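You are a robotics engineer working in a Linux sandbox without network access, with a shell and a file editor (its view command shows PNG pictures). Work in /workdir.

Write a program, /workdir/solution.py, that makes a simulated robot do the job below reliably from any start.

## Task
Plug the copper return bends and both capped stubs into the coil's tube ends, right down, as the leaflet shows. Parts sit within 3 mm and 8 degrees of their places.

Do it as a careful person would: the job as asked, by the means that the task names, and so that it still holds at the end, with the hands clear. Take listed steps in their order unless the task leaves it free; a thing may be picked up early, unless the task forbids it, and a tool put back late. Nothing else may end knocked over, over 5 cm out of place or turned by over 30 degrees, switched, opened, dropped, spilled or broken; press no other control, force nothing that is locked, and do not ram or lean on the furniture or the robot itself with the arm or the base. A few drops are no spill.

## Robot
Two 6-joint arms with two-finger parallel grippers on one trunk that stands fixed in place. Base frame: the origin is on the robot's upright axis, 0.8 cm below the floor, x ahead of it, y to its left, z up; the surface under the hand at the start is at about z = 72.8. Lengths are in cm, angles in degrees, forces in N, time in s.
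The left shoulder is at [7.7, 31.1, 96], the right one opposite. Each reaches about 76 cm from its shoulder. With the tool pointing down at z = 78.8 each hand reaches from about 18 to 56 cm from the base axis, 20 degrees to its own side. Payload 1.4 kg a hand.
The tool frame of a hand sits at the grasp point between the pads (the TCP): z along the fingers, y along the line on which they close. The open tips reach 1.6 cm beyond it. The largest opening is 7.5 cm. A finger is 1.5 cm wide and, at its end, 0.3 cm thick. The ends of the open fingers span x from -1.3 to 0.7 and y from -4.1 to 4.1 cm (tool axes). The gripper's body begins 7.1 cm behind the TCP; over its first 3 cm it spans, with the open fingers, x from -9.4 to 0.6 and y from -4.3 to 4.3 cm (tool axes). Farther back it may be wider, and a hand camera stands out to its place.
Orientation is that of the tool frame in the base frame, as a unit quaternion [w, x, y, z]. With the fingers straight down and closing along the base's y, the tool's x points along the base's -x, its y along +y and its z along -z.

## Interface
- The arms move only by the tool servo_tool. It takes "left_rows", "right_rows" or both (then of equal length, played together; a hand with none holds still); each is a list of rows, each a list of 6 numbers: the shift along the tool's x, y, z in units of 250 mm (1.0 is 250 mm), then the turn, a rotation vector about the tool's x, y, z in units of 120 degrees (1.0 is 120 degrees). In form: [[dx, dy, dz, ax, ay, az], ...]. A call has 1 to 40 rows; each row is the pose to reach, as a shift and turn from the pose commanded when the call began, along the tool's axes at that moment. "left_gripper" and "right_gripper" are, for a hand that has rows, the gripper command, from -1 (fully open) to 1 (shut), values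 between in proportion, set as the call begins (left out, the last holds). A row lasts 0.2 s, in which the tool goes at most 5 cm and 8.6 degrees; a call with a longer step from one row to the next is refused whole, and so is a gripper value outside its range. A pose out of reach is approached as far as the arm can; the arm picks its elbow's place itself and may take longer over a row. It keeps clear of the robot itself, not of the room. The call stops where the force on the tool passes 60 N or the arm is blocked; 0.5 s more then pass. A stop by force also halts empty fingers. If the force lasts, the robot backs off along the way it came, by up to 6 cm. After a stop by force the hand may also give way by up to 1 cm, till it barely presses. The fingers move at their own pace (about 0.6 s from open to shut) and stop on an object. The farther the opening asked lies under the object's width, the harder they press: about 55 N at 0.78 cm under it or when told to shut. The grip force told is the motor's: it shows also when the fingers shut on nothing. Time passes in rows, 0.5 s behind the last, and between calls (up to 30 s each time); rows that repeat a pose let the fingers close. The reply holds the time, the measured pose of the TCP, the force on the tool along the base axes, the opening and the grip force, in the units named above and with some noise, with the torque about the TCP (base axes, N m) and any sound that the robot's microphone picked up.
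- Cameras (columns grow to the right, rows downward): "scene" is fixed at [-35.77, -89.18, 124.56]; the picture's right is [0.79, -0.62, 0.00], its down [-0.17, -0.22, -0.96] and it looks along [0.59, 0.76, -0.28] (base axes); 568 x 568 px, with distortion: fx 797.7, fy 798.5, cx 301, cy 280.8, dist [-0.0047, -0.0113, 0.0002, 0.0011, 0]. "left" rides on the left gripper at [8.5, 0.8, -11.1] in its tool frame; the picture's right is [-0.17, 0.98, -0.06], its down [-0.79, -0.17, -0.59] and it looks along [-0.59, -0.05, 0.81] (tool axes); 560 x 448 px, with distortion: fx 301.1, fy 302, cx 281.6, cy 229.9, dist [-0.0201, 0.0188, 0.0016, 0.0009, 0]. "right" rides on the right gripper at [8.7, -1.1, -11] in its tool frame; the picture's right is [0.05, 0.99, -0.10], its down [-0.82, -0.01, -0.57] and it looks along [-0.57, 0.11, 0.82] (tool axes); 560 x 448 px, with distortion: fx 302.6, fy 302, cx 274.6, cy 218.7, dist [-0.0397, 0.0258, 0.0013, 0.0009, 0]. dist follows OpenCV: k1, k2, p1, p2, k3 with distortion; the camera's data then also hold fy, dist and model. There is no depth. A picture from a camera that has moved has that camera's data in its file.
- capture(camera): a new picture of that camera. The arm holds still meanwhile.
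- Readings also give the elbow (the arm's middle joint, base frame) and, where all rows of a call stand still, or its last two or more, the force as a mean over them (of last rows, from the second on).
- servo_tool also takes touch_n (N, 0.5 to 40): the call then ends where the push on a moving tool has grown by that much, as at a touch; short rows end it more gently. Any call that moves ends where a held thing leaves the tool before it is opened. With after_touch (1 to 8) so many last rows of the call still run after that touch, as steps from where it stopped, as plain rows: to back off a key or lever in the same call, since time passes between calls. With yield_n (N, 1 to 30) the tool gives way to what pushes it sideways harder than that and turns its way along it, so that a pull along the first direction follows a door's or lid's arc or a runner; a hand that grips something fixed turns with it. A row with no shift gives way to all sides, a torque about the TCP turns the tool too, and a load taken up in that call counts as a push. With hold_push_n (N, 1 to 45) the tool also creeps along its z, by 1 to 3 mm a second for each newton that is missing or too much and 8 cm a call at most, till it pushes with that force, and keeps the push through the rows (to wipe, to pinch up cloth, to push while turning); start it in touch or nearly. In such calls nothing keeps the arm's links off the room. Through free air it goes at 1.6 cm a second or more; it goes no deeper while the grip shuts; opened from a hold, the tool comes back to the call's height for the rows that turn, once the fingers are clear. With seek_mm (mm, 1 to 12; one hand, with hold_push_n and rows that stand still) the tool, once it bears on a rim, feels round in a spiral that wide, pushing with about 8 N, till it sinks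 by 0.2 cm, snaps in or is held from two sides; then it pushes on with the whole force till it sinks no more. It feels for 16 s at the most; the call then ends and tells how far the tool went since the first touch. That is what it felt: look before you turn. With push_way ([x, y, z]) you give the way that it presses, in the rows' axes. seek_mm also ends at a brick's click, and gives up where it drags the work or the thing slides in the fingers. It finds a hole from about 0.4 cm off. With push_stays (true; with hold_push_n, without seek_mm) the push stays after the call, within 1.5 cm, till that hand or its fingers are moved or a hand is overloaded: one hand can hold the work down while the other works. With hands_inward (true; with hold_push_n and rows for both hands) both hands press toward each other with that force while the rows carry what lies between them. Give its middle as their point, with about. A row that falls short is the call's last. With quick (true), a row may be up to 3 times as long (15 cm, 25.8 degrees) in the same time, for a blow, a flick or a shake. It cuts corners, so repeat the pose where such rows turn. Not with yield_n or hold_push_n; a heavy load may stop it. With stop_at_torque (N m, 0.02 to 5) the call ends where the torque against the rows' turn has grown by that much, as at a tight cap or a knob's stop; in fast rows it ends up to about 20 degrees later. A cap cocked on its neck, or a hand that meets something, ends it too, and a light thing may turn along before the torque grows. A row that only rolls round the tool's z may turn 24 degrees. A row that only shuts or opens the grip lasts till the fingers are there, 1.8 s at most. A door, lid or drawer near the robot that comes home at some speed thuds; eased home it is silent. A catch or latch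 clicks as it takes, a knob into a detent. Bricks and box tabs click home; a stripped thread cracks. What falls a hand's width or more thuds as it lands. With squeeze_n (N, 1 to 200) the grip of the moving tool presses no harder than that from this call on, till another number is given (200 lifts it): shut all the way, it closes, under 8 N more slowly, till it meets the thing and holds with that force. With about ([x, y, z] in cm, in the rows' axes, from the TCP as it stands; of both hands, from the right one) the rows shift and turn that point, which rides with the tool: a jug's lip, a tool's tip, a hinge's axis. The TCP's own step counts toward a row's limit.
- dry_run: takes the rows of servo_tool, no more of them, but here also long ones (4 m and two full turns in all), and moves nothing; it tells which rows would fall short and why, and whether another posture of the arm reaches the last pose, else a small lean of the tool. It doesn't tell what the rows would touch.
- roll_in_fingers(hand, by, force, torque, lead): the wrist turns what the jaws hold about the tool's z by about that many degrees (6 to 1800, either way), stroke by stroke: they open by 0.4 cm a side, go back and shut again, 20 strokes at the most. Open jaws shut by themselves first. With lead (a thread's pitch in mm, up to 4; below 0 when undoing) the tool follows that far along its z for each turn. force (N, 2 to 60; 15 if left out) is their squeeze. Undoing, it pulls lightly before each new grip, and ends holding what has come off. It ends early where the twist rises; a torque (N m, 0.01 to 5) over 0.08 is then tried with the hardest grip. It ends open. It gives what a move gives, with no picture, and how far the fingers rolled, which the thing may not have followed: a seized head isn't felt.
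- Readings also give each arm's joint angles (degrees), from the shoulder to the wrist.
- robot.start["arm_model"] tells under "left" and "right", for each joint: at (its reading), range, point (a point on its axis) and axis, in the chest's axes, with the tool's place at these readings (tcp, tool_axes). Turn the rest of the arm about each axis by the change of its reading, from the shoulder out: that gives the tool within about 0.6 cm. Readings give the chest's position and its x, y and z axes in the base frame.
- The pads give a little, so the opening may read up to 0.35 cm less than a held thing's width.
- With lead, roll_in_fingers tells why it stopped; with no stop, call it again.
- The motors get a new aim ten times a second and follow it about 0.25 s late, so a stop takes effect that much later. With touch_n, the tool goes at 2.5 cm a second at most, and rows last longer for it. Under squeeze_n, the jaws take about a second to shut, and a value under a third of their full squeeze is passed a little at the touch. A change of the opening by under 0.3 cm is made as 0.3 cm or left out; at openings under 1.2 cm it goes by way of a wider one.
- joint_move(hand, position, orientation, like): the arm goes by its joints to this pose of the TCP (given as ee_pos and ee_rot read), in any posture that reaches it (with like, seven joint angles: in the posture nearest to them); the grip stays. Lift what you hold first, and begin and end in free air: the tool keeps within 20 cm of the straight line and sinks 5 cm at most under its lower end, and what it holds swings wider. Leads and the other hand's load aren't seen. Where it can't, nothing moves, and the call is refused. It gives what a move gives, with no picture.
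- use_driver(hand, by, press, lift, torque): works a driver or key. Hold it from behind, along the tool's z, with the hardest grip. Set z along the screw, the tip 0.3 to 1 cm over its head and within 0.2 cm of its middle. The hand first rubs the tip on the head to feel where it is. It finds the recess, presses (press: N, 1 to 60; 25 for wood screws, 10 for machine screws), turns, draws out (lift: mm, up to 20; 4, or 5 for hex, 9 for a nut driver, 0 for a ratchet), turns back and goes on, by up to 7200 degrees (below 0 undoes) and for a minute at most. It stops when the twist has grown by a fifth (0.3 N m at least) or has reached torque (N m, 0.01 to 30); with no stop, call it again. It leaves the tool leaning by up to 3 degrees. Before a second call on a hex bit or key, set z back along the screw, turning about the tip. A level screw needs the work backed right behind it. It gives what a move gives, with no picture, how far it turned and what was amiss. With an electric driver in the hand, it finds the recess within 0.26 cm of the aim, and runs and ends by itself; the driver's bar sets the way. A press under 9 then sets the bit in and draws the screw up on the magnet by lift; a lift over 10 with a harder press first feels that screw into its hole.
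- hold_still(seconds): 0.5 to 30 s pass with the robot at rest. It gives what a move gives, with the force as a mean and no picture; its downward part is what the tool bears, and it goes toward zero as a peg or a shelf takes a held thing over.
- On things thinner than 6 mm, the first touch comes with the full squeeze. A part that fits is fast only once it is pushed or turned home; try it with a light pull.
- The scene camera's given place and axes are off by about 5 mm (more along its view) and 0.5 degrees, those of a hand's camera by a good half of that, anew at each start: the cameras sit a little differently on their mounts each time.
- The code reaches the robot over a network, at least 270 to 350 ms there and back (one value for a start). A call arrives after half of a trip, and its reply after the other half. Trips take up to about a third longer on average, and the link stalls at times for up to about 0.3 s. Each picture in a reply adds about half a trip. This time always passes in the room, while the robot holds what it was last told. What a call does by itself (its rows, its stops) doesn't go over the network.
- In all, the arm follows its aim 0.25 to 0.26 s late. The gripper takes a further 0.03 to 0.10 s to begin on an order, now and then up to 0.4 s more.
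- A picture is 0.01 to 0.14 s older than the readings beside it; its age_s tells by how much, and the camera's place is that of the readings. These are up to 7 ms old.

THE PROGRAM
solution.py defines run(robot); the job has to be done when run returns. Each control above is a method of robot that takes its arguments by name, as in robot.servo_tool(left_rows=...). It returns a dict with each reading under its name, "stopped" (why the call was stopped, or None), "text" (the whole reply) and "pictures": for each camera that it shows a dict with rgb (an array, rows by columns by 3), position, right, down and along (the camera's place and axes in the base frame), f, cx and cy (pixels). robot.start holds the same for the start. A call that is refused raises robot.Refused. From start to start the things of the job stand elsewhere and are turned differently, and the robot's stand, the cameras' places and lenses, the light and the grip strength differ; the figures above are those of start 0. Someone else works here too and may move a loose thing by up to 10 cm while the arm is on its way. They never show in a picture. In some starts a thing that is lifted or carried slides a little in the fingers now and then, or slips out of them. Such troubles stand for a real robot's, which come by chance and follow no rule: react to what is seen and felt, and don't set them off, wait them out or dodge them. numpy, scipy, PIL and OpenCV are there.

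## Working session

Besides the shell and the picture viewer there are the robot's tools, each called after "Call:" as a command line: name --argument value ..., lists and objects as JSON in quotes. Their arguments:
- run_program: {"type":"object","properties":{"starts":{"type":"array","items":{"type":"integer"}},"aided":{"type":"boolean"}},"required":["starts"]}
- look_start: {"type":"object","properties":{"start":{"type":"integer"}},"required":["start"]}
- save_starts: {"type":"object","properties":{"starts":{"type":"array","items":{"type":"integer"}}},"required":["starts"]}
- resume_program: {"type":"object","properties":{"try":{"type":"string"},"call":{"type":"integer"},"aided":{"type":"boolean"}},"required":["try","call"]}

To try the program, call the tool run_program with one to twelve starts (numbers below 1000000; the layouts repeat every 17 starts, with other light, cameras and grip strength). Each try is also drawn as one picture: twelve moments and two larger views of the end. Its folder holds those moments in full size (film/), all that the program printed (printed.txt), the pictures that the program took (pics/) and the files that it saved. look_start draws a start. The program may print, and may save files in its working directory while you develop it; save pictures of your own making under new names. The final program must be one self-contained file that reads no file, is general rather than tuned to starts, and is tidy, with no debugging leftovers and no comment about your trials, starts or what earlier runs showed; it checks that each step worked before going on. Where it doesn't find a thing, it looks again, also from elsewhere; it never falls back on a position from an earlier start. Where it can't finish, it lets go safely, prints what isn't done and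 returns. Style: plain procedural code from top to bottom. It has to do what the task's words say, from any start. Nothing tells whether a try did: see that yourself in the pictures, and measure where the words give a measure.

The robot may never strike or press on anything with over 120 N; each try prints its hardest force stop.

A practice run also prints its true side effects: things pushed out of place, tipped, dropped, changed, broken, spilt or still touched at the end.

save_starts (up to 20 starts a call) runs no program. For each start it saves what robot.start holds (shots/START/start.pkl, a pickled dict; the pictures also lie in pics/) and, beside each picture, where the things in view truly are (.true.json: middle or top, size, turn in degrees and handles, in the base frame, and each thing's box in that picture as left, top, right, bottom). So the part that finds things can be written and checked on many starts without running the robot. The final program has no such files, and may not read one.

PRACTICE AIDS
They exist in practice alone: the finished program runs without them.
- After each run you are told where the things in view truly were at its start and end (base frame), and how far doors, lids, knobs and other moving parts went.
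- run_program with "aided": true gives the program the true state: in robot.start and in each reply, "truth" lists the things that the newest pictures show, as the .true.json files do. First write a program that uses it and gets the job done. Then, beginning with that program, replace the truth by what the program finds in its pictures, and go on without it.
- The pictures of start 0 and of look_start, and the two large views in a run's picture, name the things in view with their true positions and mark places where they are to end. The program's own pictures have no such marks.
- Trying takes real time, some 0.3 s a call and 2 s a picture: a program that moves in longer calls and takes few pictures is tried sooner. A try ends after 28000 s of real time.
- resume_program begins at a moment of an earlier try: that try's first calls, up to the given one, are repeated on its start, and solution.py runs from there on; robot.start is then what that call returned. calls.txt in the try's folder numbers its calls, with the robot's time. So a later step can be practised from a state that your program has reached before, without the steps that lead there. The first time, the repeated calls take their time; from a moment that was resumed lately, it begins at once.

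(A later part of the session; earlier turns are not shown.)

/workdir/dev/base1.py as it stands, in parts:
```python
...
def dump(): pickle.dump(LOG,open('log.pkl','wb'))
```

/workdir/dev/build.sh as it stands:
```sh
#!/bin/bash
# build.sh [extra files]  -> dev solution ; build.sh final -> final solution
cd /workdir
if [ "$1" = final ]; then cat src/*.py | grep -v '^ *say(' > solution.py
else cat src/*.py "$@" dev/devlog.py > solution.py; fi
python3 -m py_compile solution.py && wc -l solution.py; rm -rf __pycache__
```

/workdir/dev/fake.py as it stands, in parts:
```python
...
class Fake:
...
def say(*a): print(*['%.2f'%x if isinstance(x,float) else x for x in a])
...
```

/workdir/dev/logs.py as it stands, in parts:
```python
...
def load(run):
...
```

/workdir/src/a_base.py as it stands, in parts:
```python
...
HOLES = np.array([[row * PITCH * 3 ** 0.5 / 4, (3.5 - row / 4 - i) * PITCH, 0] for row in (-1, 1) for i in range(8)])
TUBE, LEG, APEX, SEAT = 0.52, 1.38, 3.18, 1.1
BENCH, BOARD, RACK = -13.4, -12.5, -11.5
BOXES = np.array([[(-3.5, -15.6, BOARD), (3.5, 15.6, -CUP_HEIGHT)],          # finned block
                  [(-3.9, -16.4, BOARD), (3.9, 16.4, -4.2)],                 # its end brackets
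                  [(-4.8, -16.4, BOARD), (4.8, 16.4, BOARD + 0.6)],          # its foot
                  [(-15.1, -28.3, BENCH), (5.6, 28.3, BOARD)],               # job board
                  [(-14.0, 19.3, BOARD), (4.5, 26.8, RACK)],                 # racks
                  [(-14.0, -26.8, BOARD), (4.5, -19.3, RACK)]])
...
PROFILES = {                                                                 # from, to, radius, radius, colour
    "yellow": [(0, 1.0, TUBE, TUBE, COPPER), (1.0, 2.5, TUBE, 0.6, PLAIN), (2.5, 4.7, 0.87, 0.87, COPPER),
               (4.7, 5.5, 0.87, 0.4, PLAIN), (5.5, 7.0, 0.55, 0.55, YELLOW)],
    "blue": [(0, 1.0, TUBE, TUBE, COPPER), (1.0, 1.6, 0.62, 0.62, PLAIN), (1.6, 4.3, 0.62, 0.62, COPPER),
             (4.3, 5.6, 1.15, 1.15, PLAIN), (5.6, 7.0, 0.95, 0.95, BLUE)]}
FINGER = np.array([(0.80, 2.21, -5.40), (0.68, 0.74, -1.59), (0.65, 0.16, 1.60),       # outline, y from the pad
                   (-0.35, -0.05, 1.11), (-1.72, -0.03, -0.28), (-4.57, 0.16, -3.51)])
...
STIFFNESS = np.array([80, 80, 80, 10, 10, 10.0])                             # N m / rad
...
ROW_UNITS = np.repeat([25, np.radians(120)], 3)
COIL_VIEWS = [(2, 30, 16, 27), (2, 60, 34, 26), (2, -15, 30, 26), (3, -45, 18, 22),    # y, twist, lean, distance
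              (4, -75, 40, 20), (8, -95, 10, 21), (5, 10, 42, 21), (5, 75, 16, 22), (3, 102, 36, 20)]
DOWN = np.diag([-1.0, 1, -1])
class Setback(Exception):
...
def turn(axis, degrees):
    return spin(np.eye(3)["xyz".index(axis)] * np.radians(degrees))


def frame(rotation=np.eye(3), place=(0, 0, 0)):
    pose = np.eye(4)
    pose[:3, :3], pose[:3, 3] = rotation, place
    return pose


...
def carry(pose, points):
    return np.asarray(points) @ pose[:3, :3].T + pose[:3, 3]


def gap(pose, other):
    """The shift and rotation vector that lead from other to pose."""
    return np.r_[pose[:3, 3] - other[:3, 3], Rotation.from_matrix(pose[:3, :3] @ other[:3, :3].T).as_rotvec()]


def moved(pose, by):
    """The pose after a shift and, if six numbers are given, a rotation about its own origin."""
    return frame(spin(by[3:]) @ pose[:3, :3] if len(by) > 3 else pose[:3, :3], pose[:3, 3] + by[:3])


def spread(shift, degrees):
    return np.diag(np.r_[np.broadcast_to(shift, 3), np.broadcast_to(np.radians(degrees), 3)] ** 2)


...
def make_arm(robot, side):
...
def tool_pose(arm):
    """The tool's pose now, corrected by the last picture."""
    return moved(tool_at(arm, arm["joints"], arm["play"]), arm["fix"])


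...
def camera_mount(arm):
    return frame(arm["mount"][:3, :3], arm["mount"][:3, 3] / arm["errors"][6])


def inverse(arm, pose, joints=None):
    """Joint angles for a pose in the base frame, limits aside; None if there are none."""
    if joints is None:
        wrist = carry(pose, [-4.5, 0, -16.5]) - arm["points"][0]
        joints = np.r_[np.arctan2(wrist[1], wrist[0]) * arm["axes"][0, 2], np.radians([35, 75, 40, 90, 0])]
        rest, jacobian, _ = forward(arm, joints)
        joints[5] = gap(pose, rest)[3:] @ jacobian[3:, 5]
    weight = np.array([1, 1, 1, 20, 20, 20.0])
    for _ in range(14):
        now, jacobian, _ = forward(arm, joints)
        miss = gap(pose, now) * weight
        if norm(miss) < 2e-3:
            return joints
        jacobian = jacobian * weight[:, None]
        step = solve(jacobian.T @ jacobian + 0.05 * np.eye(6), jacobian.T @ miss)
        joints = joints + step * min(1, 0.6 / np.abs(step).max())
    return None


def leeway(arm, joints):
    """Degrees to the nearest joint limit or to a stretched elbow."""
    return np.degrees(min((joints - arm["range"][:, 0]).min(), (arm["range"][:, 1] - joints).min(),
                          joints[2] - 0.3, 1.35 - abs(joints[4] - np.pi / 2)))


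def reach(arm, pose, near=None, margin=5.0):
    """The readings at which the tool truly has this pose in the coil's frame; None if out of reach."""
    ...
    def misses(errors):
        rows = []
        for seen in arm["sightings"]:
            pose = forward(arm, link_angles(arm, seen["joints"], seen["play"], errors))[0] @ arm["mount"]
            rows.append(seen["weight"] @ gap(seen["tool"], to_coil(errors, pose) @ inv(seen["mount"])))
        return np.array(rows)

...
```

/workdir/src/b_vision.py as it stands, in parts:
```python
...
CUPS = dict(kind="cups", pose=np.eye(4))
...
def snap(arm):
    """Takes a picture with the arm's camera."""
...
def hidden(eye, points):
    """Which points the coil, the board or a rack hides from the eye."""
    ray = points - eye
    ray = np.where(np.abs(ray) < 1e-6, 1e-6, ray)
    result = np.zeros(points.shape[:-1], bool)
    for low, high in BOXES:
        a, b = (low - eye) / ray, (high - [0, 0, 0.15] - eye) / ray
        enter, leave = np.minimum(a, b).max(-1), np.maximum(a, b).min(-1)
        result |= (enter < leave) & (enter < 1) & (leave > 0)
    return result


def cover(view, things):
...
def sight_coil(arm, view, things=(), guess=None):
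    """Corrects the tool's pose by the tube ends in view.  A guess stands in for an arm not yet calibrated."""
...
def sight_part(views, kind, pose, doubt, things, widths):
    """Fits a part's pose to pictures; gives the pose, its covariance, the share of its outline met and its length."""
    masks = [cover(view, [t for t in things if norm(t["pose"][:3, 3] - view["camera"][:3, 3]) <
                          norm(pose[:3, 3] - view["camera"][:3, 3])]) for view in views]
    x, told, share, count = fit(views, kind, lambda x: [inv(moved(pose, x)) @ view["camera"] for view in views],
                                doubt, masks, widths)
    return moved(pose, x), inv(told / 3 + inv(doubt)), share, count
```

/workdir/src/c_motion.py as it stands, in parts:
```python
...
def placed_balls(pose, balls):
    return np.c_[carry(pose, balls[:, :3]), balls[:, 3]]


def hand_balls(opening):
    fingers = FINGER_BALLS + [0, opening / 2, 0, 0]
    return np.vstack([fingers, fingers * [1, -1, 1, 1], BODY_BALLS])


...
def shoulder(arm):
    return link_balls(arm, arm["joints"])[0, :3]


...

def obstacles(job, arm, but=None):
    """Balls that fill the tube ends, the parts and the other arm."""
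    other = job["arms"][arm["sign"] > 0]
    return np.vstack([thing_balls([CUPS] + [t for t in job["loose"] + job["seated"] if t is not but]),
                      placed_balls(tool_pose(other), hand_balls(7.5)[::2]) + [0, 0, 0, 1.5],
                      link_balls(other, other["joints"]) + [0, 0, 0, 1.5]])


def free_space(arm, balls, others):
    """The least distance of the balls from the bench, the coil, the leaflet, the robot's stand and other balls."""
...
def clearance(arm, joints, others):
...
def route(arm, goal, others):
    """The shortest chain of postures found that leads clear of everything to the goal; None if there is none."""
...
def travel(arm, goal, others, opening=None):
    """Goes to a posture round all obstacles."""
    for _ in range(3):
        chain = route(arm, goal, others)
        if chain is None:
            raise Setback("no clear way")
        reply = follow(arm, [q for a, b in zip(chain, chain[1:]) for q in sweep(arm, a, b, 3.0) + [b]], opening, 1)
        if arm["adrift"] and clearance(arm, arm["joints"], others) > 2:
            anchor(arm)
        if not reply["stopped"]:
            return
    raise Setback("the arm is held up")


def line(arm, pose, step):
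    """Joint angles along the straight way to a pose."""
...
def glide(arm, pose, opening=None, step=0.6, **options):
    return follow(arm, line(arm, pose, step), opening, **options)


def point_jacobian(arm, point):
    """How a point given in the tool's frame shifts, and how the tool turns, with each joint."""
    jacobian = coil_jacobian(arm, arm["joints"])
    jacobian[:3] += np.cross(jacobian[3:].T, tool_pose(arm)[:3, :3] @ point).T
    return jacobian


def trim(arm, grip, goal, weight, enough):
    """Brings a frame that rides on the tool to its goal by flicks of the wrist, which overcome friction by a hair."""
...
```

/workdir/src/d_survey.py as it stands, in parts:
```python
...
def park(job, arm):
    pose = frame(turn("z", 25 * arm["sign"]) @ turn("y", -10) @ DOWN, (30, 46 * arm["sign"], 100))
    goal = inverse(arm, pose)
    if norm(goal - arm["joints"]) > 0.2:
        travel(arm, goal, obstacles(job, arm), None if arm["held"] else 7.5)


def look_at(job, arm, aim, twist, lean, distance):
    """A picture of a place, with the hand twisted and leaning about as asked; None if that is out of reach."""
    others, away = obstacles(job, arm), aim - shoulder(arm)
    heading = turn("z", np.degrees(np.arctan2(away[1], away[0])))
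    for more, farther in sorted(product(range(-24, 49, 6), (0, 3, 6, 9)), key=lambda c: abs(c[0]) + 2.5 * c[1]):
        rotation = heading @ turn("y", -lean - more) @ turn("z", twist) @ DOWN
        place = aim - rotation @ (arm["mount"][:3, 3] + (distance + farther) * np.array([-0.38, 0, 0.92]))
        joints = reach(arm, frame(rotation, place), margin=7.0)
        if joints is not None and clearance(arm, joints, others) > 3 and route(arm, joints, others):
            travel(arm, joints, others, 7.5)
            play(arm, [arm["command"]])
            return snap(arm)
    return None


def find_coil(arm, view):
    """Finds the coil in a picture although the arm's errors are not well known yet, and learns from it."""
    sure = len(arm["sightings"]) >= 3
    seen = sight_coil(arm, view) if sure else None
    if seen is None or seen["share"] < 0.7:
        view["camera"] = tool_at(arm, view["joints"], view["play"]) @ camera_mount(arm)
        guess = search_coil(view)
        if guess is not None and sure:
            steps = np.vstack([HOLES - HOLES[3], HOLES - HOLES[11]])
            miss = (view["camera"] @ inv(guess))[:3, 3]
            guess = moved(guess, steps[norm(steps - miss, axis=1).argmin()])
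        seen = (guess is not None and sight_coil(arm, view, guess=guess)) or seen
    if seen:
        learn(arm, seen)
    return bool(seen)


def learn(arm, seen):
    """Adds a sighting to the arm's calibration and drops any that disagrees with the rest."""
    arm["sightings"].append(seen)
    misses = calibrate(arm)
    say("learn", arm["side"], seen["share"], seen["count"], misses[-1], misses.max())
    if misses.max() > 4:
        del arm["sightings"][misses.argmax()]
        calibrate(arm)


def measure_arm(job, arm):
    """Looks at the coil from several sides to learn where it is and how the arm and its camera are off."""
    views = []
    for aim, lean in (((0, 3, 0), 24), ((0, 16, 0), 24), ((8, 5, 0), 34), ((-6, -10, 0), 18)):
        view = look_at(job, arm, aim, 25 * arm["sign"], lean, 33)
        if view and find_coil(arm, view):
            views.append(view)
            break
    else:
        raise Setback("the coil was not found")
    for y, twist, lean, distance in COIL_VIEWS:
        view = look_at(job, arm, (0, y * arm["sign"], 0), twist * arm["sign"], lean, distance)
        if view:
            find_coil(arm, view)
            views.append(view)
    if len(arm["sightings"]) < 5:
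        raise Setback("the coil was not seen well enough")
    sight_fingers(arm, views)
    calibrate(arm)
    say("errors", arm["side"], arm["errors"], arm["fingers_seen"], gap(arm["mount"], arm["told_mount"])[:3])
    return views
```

View /workdir/v/a.png

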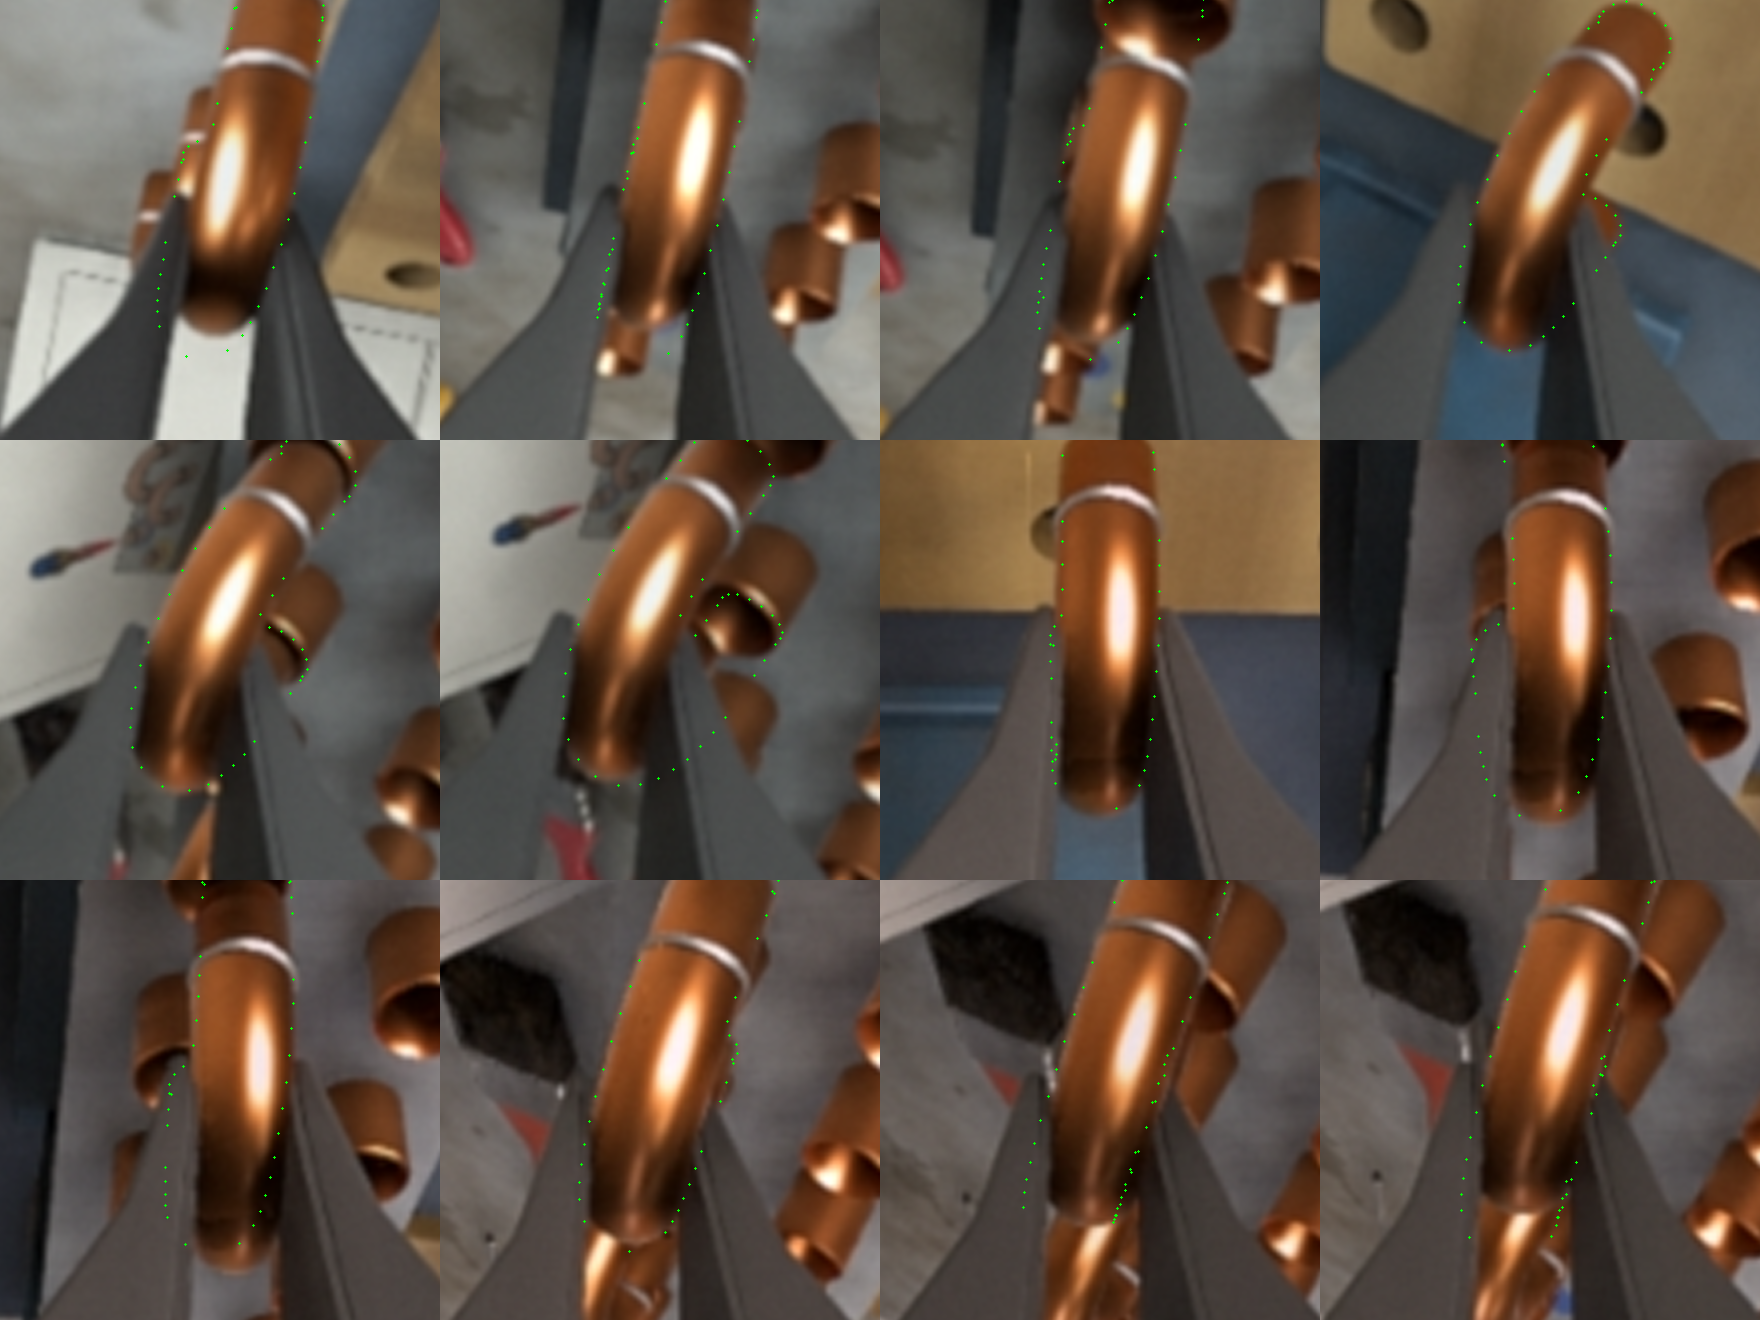

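```bash
cd /workdir && python3 - <<'E'
p='/workdir/src/d_survey.py';s=open(p).read()
a=s.index("def look_at");b=s.index("def find_coil")
s=s[:a]+'''def look_at(job, arm, aim, twist, slope, distance, swing=0, keep_off=np.zeros((0, 4))):
    """A picture of a place, taken as nearly as can be with the given twist, slope off the vertical and distance."""
    others, away = np.vstack([obstacles(job, arm), keep_off]), aim - shoulder(arm)
    heading, other = np.degrees(np.arctan2(away[1], away[0])) + swing, partner(job, arm)
    screen = placed_balls(tool_pose(other), hand_balls(other["opening"]))
    changes = product(range(-32, 33, 8), (0, -25, 25, -50, 50), (0, -15, 15, -30, 30), (0, 3, 6, 10))
    for more, twisted, swung, farther in sorted(changes, key=lambda c: np.abs(c) @ [1, 0.4, 0.8, 2.5]):
        line_of_sight = turn("z", heading + swung) @ turn("y", -min(slope + more, 80))
        rotation = line_of_sight @ turn("z", twist + twisted) @ DOWN @ turn("y", 22)
        eye = aim + line_of_sight[:, 2] * (distance + farther)
        pose = frame(rotation, eye - rotation @ arm["mount"][:3, 3])
        if (cdist(np.linspace(aim, eye, 30), screen[:, :3]) < screen[:, 3] + 0.6).any():
            continue
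        joints = reach(arm, pose, margin=7.0)
        if joints is not None and clearance(dict(arm, opening=7.5), joints, others) > 2.5 and route(arm, joints, others):
            travel(arm, joints, others)
            play(arm, [arm["command"]] * (1 if arm["opening"] > 7 else 4), 7.5)
            return snap(arm)
    return None


'''+s[b:]
s=s.replace("""    for aim, lean in (((0, 3, 0), 24), ((0, 16, 0), 24), ((8, 5, 0), 34), ((-6, -10, 0), 18)):
        view = look_at(job, arm, aim, 25 * arm["sign"], lean, 33)""","""    for aim, slope in (((0, 3, 0), 44), ((0, 16, 0), 44), ((8, 5, 0), 54), ((-6, -10, 0), 38)):
        view = look_at(job, arm, aim, 20 * arm["sign"], slope, 33)""")
s=s.replace("twist, lean, distance in COIL","twist, slope, distance in COIL").replace('arm["sign"], lean, distance','arm["sign"], slope, distance')
s=s.replace('''    say("learn", arm["side"], seen["share"], seen["count"], misses[-1], misses.max())
    if misses.max() > 4:
''','''    if misses.max() > 4:
        say("drop", arm["side"], seen["share"], seen["count"], misses)
''')
s=s.replace('''travel(arm, goal, obstacles(job, arm), None if arm["held"] else 7.5)''','travel(arm, goal, obstacles(job, arm))')
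open(p,'w').write(s)
p='/workdir/src/a_base.py';s=open(p).read()
a=s.index("COIL_VIEWS");b=s.index("DOWN = ")
s=s[:a]+'''COIL_VIEWS = [(2, 30, 35, 27), (2, 10, 60, 25), (2, -20, 45, 26), (3, -45, 30, 22),    # y, twist, slope, distance
              (4, -75, 45, 20), (8, -95, 15, 21), (5, 65, 25, 22), (3, 95, 45, 21)]
'''+s[b:]
s=s.replace("TUBE, LEG, APEX, SEAT = 0.52, 1.38, 3.18, 1.1","TUBE, LEG, APEX, SEAT = 0.565, 1.34, 3.14, 1.1")
s=s.replace('''        joints = np.r_[np.arctan2(wrist''','''        if norm(wrist) > 63:
            return None
        joints = np.r_[np.arctan2(wrist''')
open(p,'w').write(s)
p='/workdir/src/c_motion.py';s=open(p).read()
s=s.replace('''def obstacles(job''','''def partner(job, arm):
    return job["arms"][arm["side"] == "left"]


def obstacles(job''').replace('''other = job["arms"][arm["sign"] > 0]''','other = partner(job, arm)')
s=s.replace('''        chain = route(arm, goal, others)
''','''        chain = None if goal is None else route(arm, goal, others)
''')
open(p,'w').write(s)
p='/workdir/src/b_vision.py';s=open(p).read()
s=s.replace('''    masks = [cover(view, [t for t in things if norm(t["pose"][:3, 3] - view["camera"][:3, 3]) <
                          norm(pose[:3, 3] - view["camera"][:3, 3])]) for view in views]
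''','''    masks = [cover(view, [CUPS, *things]) for view in views]
''')
s=s.replace("for low, high in BOXES:","for low, high in np.vstack([BOXES, [[(-2.3, -14.3, -2), (2.3, 14.3, 0.15)]]]):")
open(p,'w').write(s)
E
cat > src/f_plan.py <<'E'

# ---------------------------------------------------------------- choosing parts and grips

def make_grip(kind, roll, pitch):
    """The tool's pose in the part's frame, and how awkward that grip is."""
    rotation = turn("y", roll) @ turn("z", 90) @ DOWN @ turn("y", pitch)
    contact = np.array([-0.2, 0, 0.3 + 0.6 * abs(roll) / 90])
    cost = (roll / 30) ** 2 + ((pitch - 18) / 25) ** 2
    return dict(pose=frame(rotation, [0, 0, GRIP_HEIGHT[kind]] - rotation @ contact), cost=cost, roll=roll, pitch=pitch)


GRIPS = dict(bend=[make_grip("bend", roll, pitch) for pitch in (-15, 0, 15, 30, 45)
                   for roll in (0, 12, -12, 24, -24, 36, -36, 48, -48, 60, -60, 70, -70, 80, -80, 90, -90)],
             **{kind: [make_grip(kind, 0, pitch) for pitch in range(-10, 75, 8)] for kind in PROFILES})


def alike(kind, pose):
    """The poses in which a part looks the same."""
    return [pose @ frame(turn("z", angle)) for angle in range(0, 360, 180 if kind == "bend" else 20)]


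def seat_pose(holes):
    along = HOLES[holes[0]] - HOLES[holes[-1]]
    return frame(turn("z", np.degrees(np.arctan2(-along[0], along[1]))), HOLES[list(holes)].mean(0) - [0, 0, SEAT])


def backed(pose, distance):
    return pose @ frame(place=(0, 0, -distance))


def strain(arm, tool, kind, others, lift):
    """How tight it is to hold a part with the tool there, to draw back from it and to lift it; inf if impossible."""
    if tool[2, 2] > 0.05:
        return np.inf
    balls = hand_balls(WIDTH[kind] + 1.0)
    room = min(free_space(arm, placed_balls(backed(tool, d), balls), others) for d in (0, 1.5, 4))
    postures = [None]
    for pose in (tool, backed(tool, 4), moved(tool, [0, 0, lift])) if room > -0.2 else ():
        postures.append(reach(arm, pose, postures[-1]))
        if postures[-1] is None:
            break
    if postures[-1] is None or clearance(dict(arm, held=None, opening=2), postures[2], others) < 0.5:
        return np.inf
    return 0.6 / (room + 0.3) + 12 / min(leeway(arm, q) for q in postures[1:])


def holds(job, arm, kind, pose, grips, but=None, lift=2.5):
    """For each grip: how tight it is on a part in that pose, and which of the like poses suits it best."""
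    others, poses = obstacles(job, arm, but), alike(kind, pose)
    table = np.array([[strain(arm, p @ grip["pose"], kind, others, lift) for p in poses] for grip in grips])
    return table.min(1), [poses[i] for i in table.argmin(1)]
E
cat > src/g_handle.py <<'E'

# ---------------------------------------------------------------- picking up and plugging in

def all_but(job, part):
    return [thing for thing in job["loose"] + job["seated"] if thing is not part]


def pick(job, arm, part, pose, grip):
    """Takes a part, looking again on the way in."""
    kind, others, opening = part["kind"], obstacles(job, arm, part), WIDTH[part["kind"]] + 1.3
    travel(arm, reach(arm, backed(pose @ grip, 4)), others, opening)
    play(arm, [arm["command"]])
    for distance in (1.8, 0, None):
        doubt = spread((0.4, 0.4, 0.1), (0.5, 0.5, 3)) if distance else spread((0.2, 0.2, 0.06), (0.3, 0.3, 1))
        pose, _, share, count = sight_part([snap(arm)], kind, pose, doubt, all_but(job, part), (12, 7, 4, 2, 2))
        say("part", pose[:3, 3] - part["pose"][:3, 3], share, count, "tool", deg(gap(tool_pose(arm), pose @ grip)))
        if distance is not None:
            glide(arm, backed(pose @ grip, distance))
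    trim(arm, np.eye(4), pose @ grip, np.array([1, 1, 1, 2, 2, 2.0]), 0.1)
    play(arm, [arm["joints"]] * 3, 0)
    say("grip", arm["opening"], deg(gap(tool_pose(arm), pose @ grip)))
    job["loose"] = [thing for thing in job["loose"] if thing is not part]
    arm["held"] = dict(kind=kind, pose=inv(tool_pose(arm)) @ pose)
    glide(arm, moved(tool_pose(arm), [0, 0, 2.5]), rest=0)


def held_pose(arm):
    return tool_pose(arm) @ arm["held"]["pose"]


def located_view(job, arm, part):
    """A picture whose camera is located by the tube ends in it."""
    view = snap(arm)
    view["seen"] = sight_coil(arm, view, job["seated"] + [part])
    return view


def sight_held(job, arm, doubt, widths):
    """Measures how the part sits in the fingers, with the cameras of both hands."""
    kind = arm["held"]["kind"]
    views = [located_view(job, a, dict(kind=kind, pose=held_pose(arm))) for a in (arm, partner(job, arm))]
    pose, _, share, count = sight_part(views, kind, held_pose(arm), doubt, job["seated"], widths)
    say("held", deg(gap(pose, held_pose(arm))), share, count, [v["seen"] and (round(float(v["seen"]["share"]), 2), v["seen"]["count"]) for v in views])
    arm["held"]["pose"] = inv(tool_pose(arm)) @ pose
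    return views
E
python3 - <<'E'
p='/workdir/src/a_base.py';s=open(p).read()
s=s.replace("FINGER = np.array","GRIP_HEIGHT = dict(bend=APEX, yellow=4.0, blue=5.4)\nWIDTH = dict(bend=2 * TUBE, yellow=1.75, blue=2.2)\nFINGER = np.array")
open(p,'w').write(s)
E
cat >> dev/devlog.py <<'E'
def deg(g): return np.r_[g[:3],np.degrees(g[3:])]
def slim(v): return {k:v[k] for k in v if k not in('light','tones','hand')}
def tru(robot,name,near=None):
    T=[t for t in robot.truth if name in t['name']]
    if near is not None and T: T=[min(T,key=lambda t:norm(np.array(t['centre'])-near))]
    return T
E
cat > dev/x2.py <<'E'

def run(robot):
    job=dict(robot=robot,arms=[make_arm(robot,s) for s in('left','right')],loose=[],seated=[])
    park(job,job['arms'][1]);S={};SV=[]
    for arm in job['arms']:
        measure_arm(job,arm)
        c=tru(robot,'evap')[0];sc=c['size'][0]/32.75
        for aim,t,sl,sw in(((-10,8,-11),0,25,0),((-6,24,-11),60,35,-25),((-6,24,-11),0,20,0),((-6,24,-11),-60,35,25)):
            v=look_at(job,arm,np.array(aim)*[1,arm['sign'],1],t*arm['sign'],sl,28,sw*arm['sign'])
            if v: SV.append((arm['side'],slim(v)))
            for t in tru(robot,'bend')+tru(robot,'stub'): S[tuple(np.round(t['centre']))]=t
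        park(job,arm)
    C=frame(turn('z',c['yaw']+90),np.r_[c['centre'][:2],c['foot_top_z'][1]]);tc=lambda p:carry(inv(C),p)/sc
    for t in S.values():
        k=t['name'].split()[0].replace('return','bend')
        job['loose'].append(dict(kind=k,pose=frame(turn('z',t['yaw']-c['yaw']),tc(np.r_[t['centre'][:2],t['foot_top_z'][0]])),tilt=t['tilt']))
    A={a['side']:{k:a[k] for k in a if k!='robot'} for a in job['arms']}
    pickle.dump((SV,job['loose'],A),open('views.pkl','wb'));H=[]
    for kind,holes,want in(('bend',(9,10),0),('bend',(13,14),36),('bend',(1,2),60),('blue',(8,),0),('yellow',(0,),0)):
        best=(np.inf,);T0=seat_pose(holes);GG=GRIPS[kind];mid=[0,0,1.85 if kind=='bend' else 3.5]
        for arm in job['arms']:
            cs,Ts=holds(job,arm,kind,T0,GG,lift=5)
            for part in job['loose']:
                if part['kind']!=kind or part['tilt']: continue
                cp,Ps=holds(job,arm,kind,part['pose'],GG,part)
                tot=cs+cp+[((abs(g['roll'])-want)/20)**2+((g['pitch']-18)/25)**2 for g in GG];i=tot.argmin()
                if tot[i]<best[0]: best=(tot[i],arm,part,GG[i],Ps[i],Ts[i])
        if len(best)==1: say('no plan');continue
        _,arm,part,g,P,T=best;say('PLAN',kind,holes,arm['side'],part['pose'][:3,3],g['roll'],g['pitch'],best[0])
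        pick(job,arm,part,P,g['pose']);others=obstacles(job,arm)
        travel(arm,reach(arm,moved(T,[0,0,4.5])@inv(arm['held']['pose'])),others)
        v=look_at(job,partner(job,arm),T[:3,3]+[0,0,3],0,68,25,keep_off=placed_balls(T@g['pose'],hand_balls(3))+[0,0,0,1.5])
        say('observer',v and v['camera'][:3,3]-T[:3,3])
        def see(tag,d=spread(.1,2),w=(4,3,2,2)):
            V=sight_held(job,arm,d,w);P=held_pose(arm);t=tru(robot,kind,carry(C,sc*carry(P,mid)))
            H.append((tag,kind,arm['side'],[slim(v) for v in V],P))
            say('   ',tag,deg(gap(P,T)),*(('true-est',tc(t[0]['centre'])-carry(P,mid),t[0]['tilt'],'z',tc(t[0]['centre'])[2]-mid[2]) if t else ()));return P
        see('hover',spread(.3,5),(10,6,4,2,2));keep=arm['held']['pose']
        glide(arm,moved(T,[0,0,SEAT+.45])@inv(keep))
        for i in range(4):
            located_view(job,arm,dict(kind=kind,pose=held_pose(arm)));P=held_pose(arm);d=point_jacobian(arm,keep[:3,3])[:3,1]
            goal=moved(T,[0,0,SEAT]+d/d[2]*P[2,3])
            if norm(gap(P,goal)[:2])<.06: break
            trim(arm,keep,goal,np.array([1,1,0,0,0,2.*(kind=='bend')]),.04)
        say('off',i,deg(gap(P,goal)));see('near')
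        cmd=arm['joints'].copy();cmd[1]+=(P[2,3]+.7)/-d[2]+arm['friction'][1]
        r=play(arm,[(cmd+arm['joints'])/2,cmd,cmd]);P=see('plunge')
        for F in(4,9,16,28):
            if P[2,3]>-.1 and F>9: break
            J=point_jacobian(arm,carry(arm['held']['pose'],[0,0,APEX]))[2]/100
            cmd=line(arm,moved(tool_pose(arm),[0,0,-.2]),1)[-1]-J*F/STIFFNESS
            r=play(arm,[(cmd+arm['command'])/2,cmd,cmd,cmd]);P=see('push%d'%F)
        play(arm,[(arm['joints']+arm['command'])/2,arm['joints'],arm['joints']])
        play(arm,[arm['joints']]*2,WIDTH[kind]+1);P=held_pose(arm)
        glide(arm,backed(tool_pose(arm),4));arm['held']['pose']=inv(tool_pose(arm))@P
        see('END',spread(.3,5),(8,5,3,2,2));arm['held']=None
        job['seated'].append(dict(kind=kind,pose=T))
        pickle.dump(H,open('held.pkl','wb'))
        park(job,partner(job,arm));park(job,arm)
E
dev/build.sh dev/x2.py; cat > dev/t13.py <<'E'
from fake import *
import fake,time
L=pickle.load(open('runs/009_start17/log.pkl','rb'));rb=Fake(L)
job=dict(robot=rb,arms=[make_arm(rb,s) for s in('left','right')],loose=[],seated=[])
def play(arm,commands,opening=None,**k):
    arm['joints']=arm['command']=commands[-1];return dict(stopped=None)
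fake.play=play;fake.snap=lambda a:tool_pose(a)@camera_mount(a)
print(GRIPS['bend'][34]['pose'])
for c in((43,-1),(56,16),(60,-4)):
  for a in job['arms']:a['errors'][:2]=c
  for k,h,i in(('bend',(11,12),0),('bend',(13,14),1),('bend',(7,15),1),('blue',(8,),0),('blue',(8,),1)):
    for a in job['arms']: park(job,a)
    arm=job['arms'][i];t=time.time();cs,Ts=holds(job,arm,k,seat_pose(h),GRIPS[k],lift=5);tot=cs+[g['cost'] for g in GRIPS[k]];j=tot.argmin();g=GRIPS[k][j];T=Ts[j]
    print(c,h,i,np.isfinite(cs).sum(),g['roll'],g['pitch'],'%.1f t%.1f'%(tot[j],time.time()-t),end=' ')
    if np.isinf(tot[j]): print();continue
    arm['opening']=1.1;travel(arm,reach(arm,moved(T,[0,0,4.5])@g['pose']),obstacles(job,arm))
    v=look_at(job,partner(job,arm),T[:3,3]+[0,0,3],0,68,25,keep_off=placed_balls(T@g['pose'],hand_balls(3))+[0,0,0,1.5]);print(v is not None and v[:3,3]-T[:3,3],'%.1f'%(time.time()-t))
E
OMP_NUM_THREADS=1 python3 dev/t13.py
```

```text
1048 solution.py
[[-0.   -1.   -0.   -0.  ]
 [-0.97  0.   -0.26 -0.12]
 [ 0.26  0.   -0.97  3.48]
 [ 0.    0.    0.    1.  ]]
(43, -1) (11, 12) 0 20 24 0 2.1 t0.2 [-20.73 -24.98  16.21] 1.0
(43, -1) (13, 14) 1 51 0 30 1.5 t0.3 [-18.49  18.42  12.45] 0.4
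(43, -1) (7, 15) 1 43 12 0 1.6 t0.3 [-12.35  25.87  13.51] 0.5
(43, -1) (8,) 0 11 0 22 1.0 t0.4 [ -7.99 -32.81  11.69] 1.1
(43, -1) (8,) 1 4 0 38 1.9 t0.3 [-17.68  15.11  12.58] 0.5
(56, 16) (11, 12) 0 48 -12 15 1.3 t0.3 [-21.32 -18.26  14.21] 0.4
(56, 16) (13, 14) 1 21 48 30 5.0 t0.2 [-13.42  18.2   11.91] 0.6
(56, 16) (7, 15) 1 46 -12 30 2.0 t0.3 [-18.02  28.56  10.33] 0.8
(56, 16) (8,) 0 7 0 30 1.4 t0.4 [-16.12 -17.5    8.43] 0.5
(56, 16) (8,) 1 0 0 -10 inf t0.1 
(60, -4) (11, 12) 0 19 -36 30 4.0 t0.2 [-27.75 -12.3    9.43] 0.3
(60, -4) (13, 14) 1 48 24 15 1.8 t0.3 [-24.33  18.08   9.22] 0.4
(60, -4) (7, 15) 1 23 24 -15 3.3 t0.3 [-24.24  20.52  15.72] 0.4
(60, -4) (8,) 0 0 0 -10 inf t0.3 
(60, -4) (8,) 1 0 0 -10 inf t0.2 
```

```bash
cd /workdir && sed -i 's/@ DOWN @ turn("y", pitch)/@ DOWN @ turn("y", -pitch)/; s/((pitch - 18) \/ 25)/((pitch - 12) \/ 25)/; s/for pitch in (-15, 0, 15, 30, 45)/for pitch in (-18, -3, 12, 27, 42)/' src/f_plan.py && OMP_NUM_THREADS=1 python3 dev/t13.py | tail -15; dev/build.sh dev/x2.py
```

```text
(43, -1) (11, 12) 0 32 12 12 1.1 t0.3 [-19.26 -23.17  10.68] 1.1
(43, -1) (13, 14) 1 45 -12 12 1.0 t0.3 [-14.34  24.96  14.75] 0.5
(43, -1) (7, 15) 1 39 0 12 0.9 t0.3 [-5.18 28.03 13.38] 0.6
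(43, -1) (8,) 0 11 0 22 0.7 t0.4 [-18.12 -18.8   12.42] 0.5
(43, -1) (8,) 1 6 0 30 1.3 t0.4 [-19.74  16.94  13.64] 0.8
(56, 16) (11, 12) 0 53 12 27 1.4 t0.3 [-19.26 -16.44  13.03] 0.4
(56, 16) (13, 14) 1 24 -36 27 2.7 t0.2 [-23.74  18.51  10.66] 0.5
(56, 16) (7, 15) 1 44 24 27 1.9 t0.3 [-22.32  20.61  20.63] 0.6
(56, 16) (8,) 0 7 0 22 0.9 t0.6 [-19.04 -20.81  14.01] 0.7
(56, 16) (8,) 1 0 0 -10 inf t0.1 
(60, -4) (11, 12) 0 25 36 27 2.8 t0.2 [-27.75 -12.3    9.43] 0.4
(60, -4) (13, 14) 1 46 -24 12 1.8 t0.3 [-24.33  18.08   9.22] 0.5
(60, -4) (7, 15) 1 31 12 27 1.3 t0.3 [-17.66  26.25  15.68] 0.6
(60, -4) (8,) 0 5 0 38 1.9 t0.4 [-23.38 -15.52  14.24] 0.5
(60, -4) (8,) 1 3 0 54 3.7 t0.1 [-28.19  11.07  10.71] 0.3
1048 solution.py
```

Call:
run_program --starts '[17,7,5]' --aided true

```text
start 17: the program ran to its end; ended at 375 s after 237 calls; force stops 0; side effects: none; picture: runs/011_start17/film.png
truly, at the start (base frame, cm): return bend middle [34.7, 28.4, 75.5], turned 83.0 degrees; return bend middle [42.1, 32.6, 75.5], turned -10.0 degrees; return bend middle [44.1, 27.3, 75.5], turned 83.0 degrees; return bend middle [48.8, 26.8, 75.5], turned 84.0 degrees; return bend middle [29.9, -25.3, 74.7], turned -165.0 degrees; return bend middle [38.6, -18.5, 75.5], turned 83.0 degrees; return bend middle [43.3, -19.0, 75.5], turned 83.0 degrees; yellow capped inlet stub middle [29.5, -15.2, 77.2], turned 11.0 degrees; blue capped outlet stub middle [29.0, -19.5, 77.2], turned 61.0 degrees; evaporator coil middle [43.7, 4.1, 79.9], turned -97.0 degrees; coil job board middle [39.0, 4.7, 73.8], turned -97.0 degrees; coil leaflet middle [58.7, -11.3, 86.1], turned -97.0 degrees; sponge middle [44.9, -39.4, 74.5]; paint brush middle [57.5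, 29.1, 73.6], turned -86.0 degrees; wire brush middle [67.1, 24.5, 74.7], turned -97.0 degrees
truly, at the end (base frame, cm): return bend middle [46.2, 10.3, 86.9], turned -98.0 degrees; return bend middle [44.3, -3.8, 86.9], turned 82.0 degrees; return bend middle [43.4, 12.6, 86.9], turned 82.0 degrees; return bend middle [29.9, -25.3, 74.7], turned -165.0 degrees; return bend middle [38.6, -18.4, 75.5], turned 83.0 degrees; return bend middle [43.3, -19.0, 75.5], turned 83.0 degrees; yellow capped inlet stub middle [29.6, -15.1, 77.2], turned 11.0 degrees; blue capped outlet stub middle [29.0, -19.4, 77.2], turned 61.0 degrees; evaporator coil middle [43.9, 4.3, 79.9], turned -98.0 degrees; coil job board middle [39.2, 4.7, 73.8], turned -97.0 degrees; wire brush middle [67.1, 24.5, 74.7], turned -97.0 degrees; sponge middle [44.9, -39.4, 74.5]; coil leaflet middle [58.7, -11.3, 86.1], turned -97.0 degrees; long nose pliers handle middle [70.8, -2.7, 73.7], turned to -0.0 degrees (shut 0.0, open 35.0); nut driver middle [77.4, 26.3, 74.4], turned -75.0 degrees; long nose pliers middle [73.1, -4.8, 73.6], turned -91.0 degrees
truly, parts that move: degreaser spray trigger turns from 0 (shut) to 20 (open) degrees: -0 at the start, -0 to -0 on the way, -0 at the end; bench scale tare button slides from 0 (shut) to 2 (open) mm: -0 at the start, -0 to -0 on the way, -0 at the end; long nose pliers handle turns from 0 (shut) to 35 (open) degrees: -0 at the start, -0 to -0 on the way, -0 at the end
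Traceback (most recent call last):
  File "solution.py", line 1038, in run
    try: _run(Spy(robot))
         ~~~~^^^^^^^^^^^^
  File "solution.py", line 1010, in run
    park(job,partner(job,arm));park(job,arm)
                               ~~~~^^^^^^^^^
  File "solution.py", line 784, in park
    travel(arm, goal, obstacles(job, arm))
    ~~~~~~^^^^^^^^^^^^^^^^^^^^^^^^^^^^^^^^
  File "solution.py", line 732, in travel
    raise Setback("no clear way")
<run_path>.Setback: no clear way

calls 238 real 475 cpu 18

start 7: the program ran to its end; ended at 668 s after 428 calls; force stops 0; side effects: none; picture: runs/011_start7/film.png
truly, at the start (base frame, cm): return bend middle [40.3, 14.6, 75.4], turned -42.0 degrees; return bend middle [44.2, 22.4, 75.4], turned 90.0 degrees; return bend middle [48.3, 28.9, 74.5], turned 16.0 degrees; return bend middle [54.7, 29.3, 74.5], turned -26.0 degrees; return bend middle [44.0, -25.3, 75.4], turned 90.0 degrees; return bend middle [48.9, -25.3, 75.4], turned 90.0 degrees; return bend middle [53.8, -25.3, 75.4], turned 90.0 degrees; yellow capped inlet stub middle [36.2, -20.7, 77.1], turned -159.0 degrees; blue capped outlet stub middle [39.2, -27.5, 77.1], turned -22.0 degrees; evaporator coil middle [51.4, -1.5, 80.0], turned -90.0 degrees; coil job board middle [46.5, -1.5, 73.6], turned -90.0 degrees; coil leaflet middle [68.0, -15.0, 85.9], turned -90.0 degrees
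truly, at the end (base frame, cm): return bend middle [52.6, 5.0, 87.2], turned -90.0 degrees; return bend middle [48.9, 5.0, 85.5], turned 98.0 degrees; return bend middle [48.3, 28.9, 74.5], turned 16.0 degrees; return bend middle [52.7, -9.9, 87.2], turned -90.0 degrees; return bend middle [44.0, -25.5, 75.4], turned 90.0 degrees; return bend middle [48.9, -25.4, 75.4], turned 90.0 degrees; return bend middle [53.7, -25.4, 75.4], turned 90.0 degrees; yellow capped inlet stub middle [49.4, 12.4, 88.9], turned -136.0 degrees; blue capped outlet stub middle [56.8, 37.0, 73.6], turned 86.0 degrees; sponge middle [62.1, -48.1, 74.3]; thermostat dial middle [28.0, 88.7, 86.1], turned to -50.0 degrees (shut -50.0, open 50.0); degreaser spray trigger middle [74.8, -42.8, 95.2], turned to -0.0 degrees (shut 0.0, open 20.0)
truly, parts that move: degreaser spray trigger turns from 0 (shut) to 20 (open) degrees: -0 at the start, -0 to -0 on the way, -0 at the end; thermostat dial turns from -50 (shut) to 50 (open) degrees: -50 at the start, -50 to -50 on the way, -50 at the end; long nose pliers handle turns from 0 (shut) to 35 (open) degrees: -0 at the start, -0 to -0 on the way, -0 at the end
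calls 429 real 988 cpu 25

start 5: the program ran to its end; ended at 598 s after 352 calls; force stops 0; side effects: none; picture: runs/011_start5/film.png
truly, at the start (base frame, cm): return bend middle [41.4, 30.1, 74.2], turned 75.0 degrees; return bend middle [45.3, 29.8, 74.2], turned -59.0 degrees; return bend middle [51.5, 39.0, 74.2], turned 94.0 degrees; return bend middle [56.2, 39.4, 74.2], turned 94.0 degrees; return bend middle [51.6, -15.1, 73.4], turned -84.0 degrees; return bend middle [55.1, -7.2, 74.2], turned 94.0 degrees; return bend middle [61.0, -14.4, 73.4], turned 137.0 degrees; yellow capped inlet stub middle [43.2, -6.6, 75.9], turned -177.0 degrees; blue capped outlet stub middle [43.7, -12.7, 75.9], turned -17.0 degrees
truly, at the end (base frame, cm): return bend middle [41.4, 30.1, 74.2], turned 75.0 degrees; return bend middle [55.7, 22.4, 86.0], turned -86.0 degrees; return bend middle [53.4, 24.0, 85.6], turned 94.0 degrees; return bend middle [56.2, 39.4, 74.2], turned 94.0 degrees; return bend middle [51.6, -15.1, 73.4], turned -84.0 degrees; return bend middle [57.7, 8.1, 85.6], turned 94.0 degrees; return bend middle [61.0, -14.4, 73.4], turned 137.0 degrees; yellow capped inlet stub middle [52.9, 29.4, 87.3], turned -166.0 degrees; blue capped outlet stub middle [56.2, 27.9, 87.3], turned 55.0 degrees; paint brush middle [64.7, 43.4, 72.4], turned -85.0 degrees
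truly, parts that move: long nose pliers handle turns from 0 (shut) to 35 (open) degrees: -0 at the start, -0 to -0 on the way, -0 at the end; degreaser spray trigger turns from 0 (shut) to 20 (open) degrees: -0 at the start, -0 to -0 on the way, -0 at the end
calls 353 real 807 cpu 24
```

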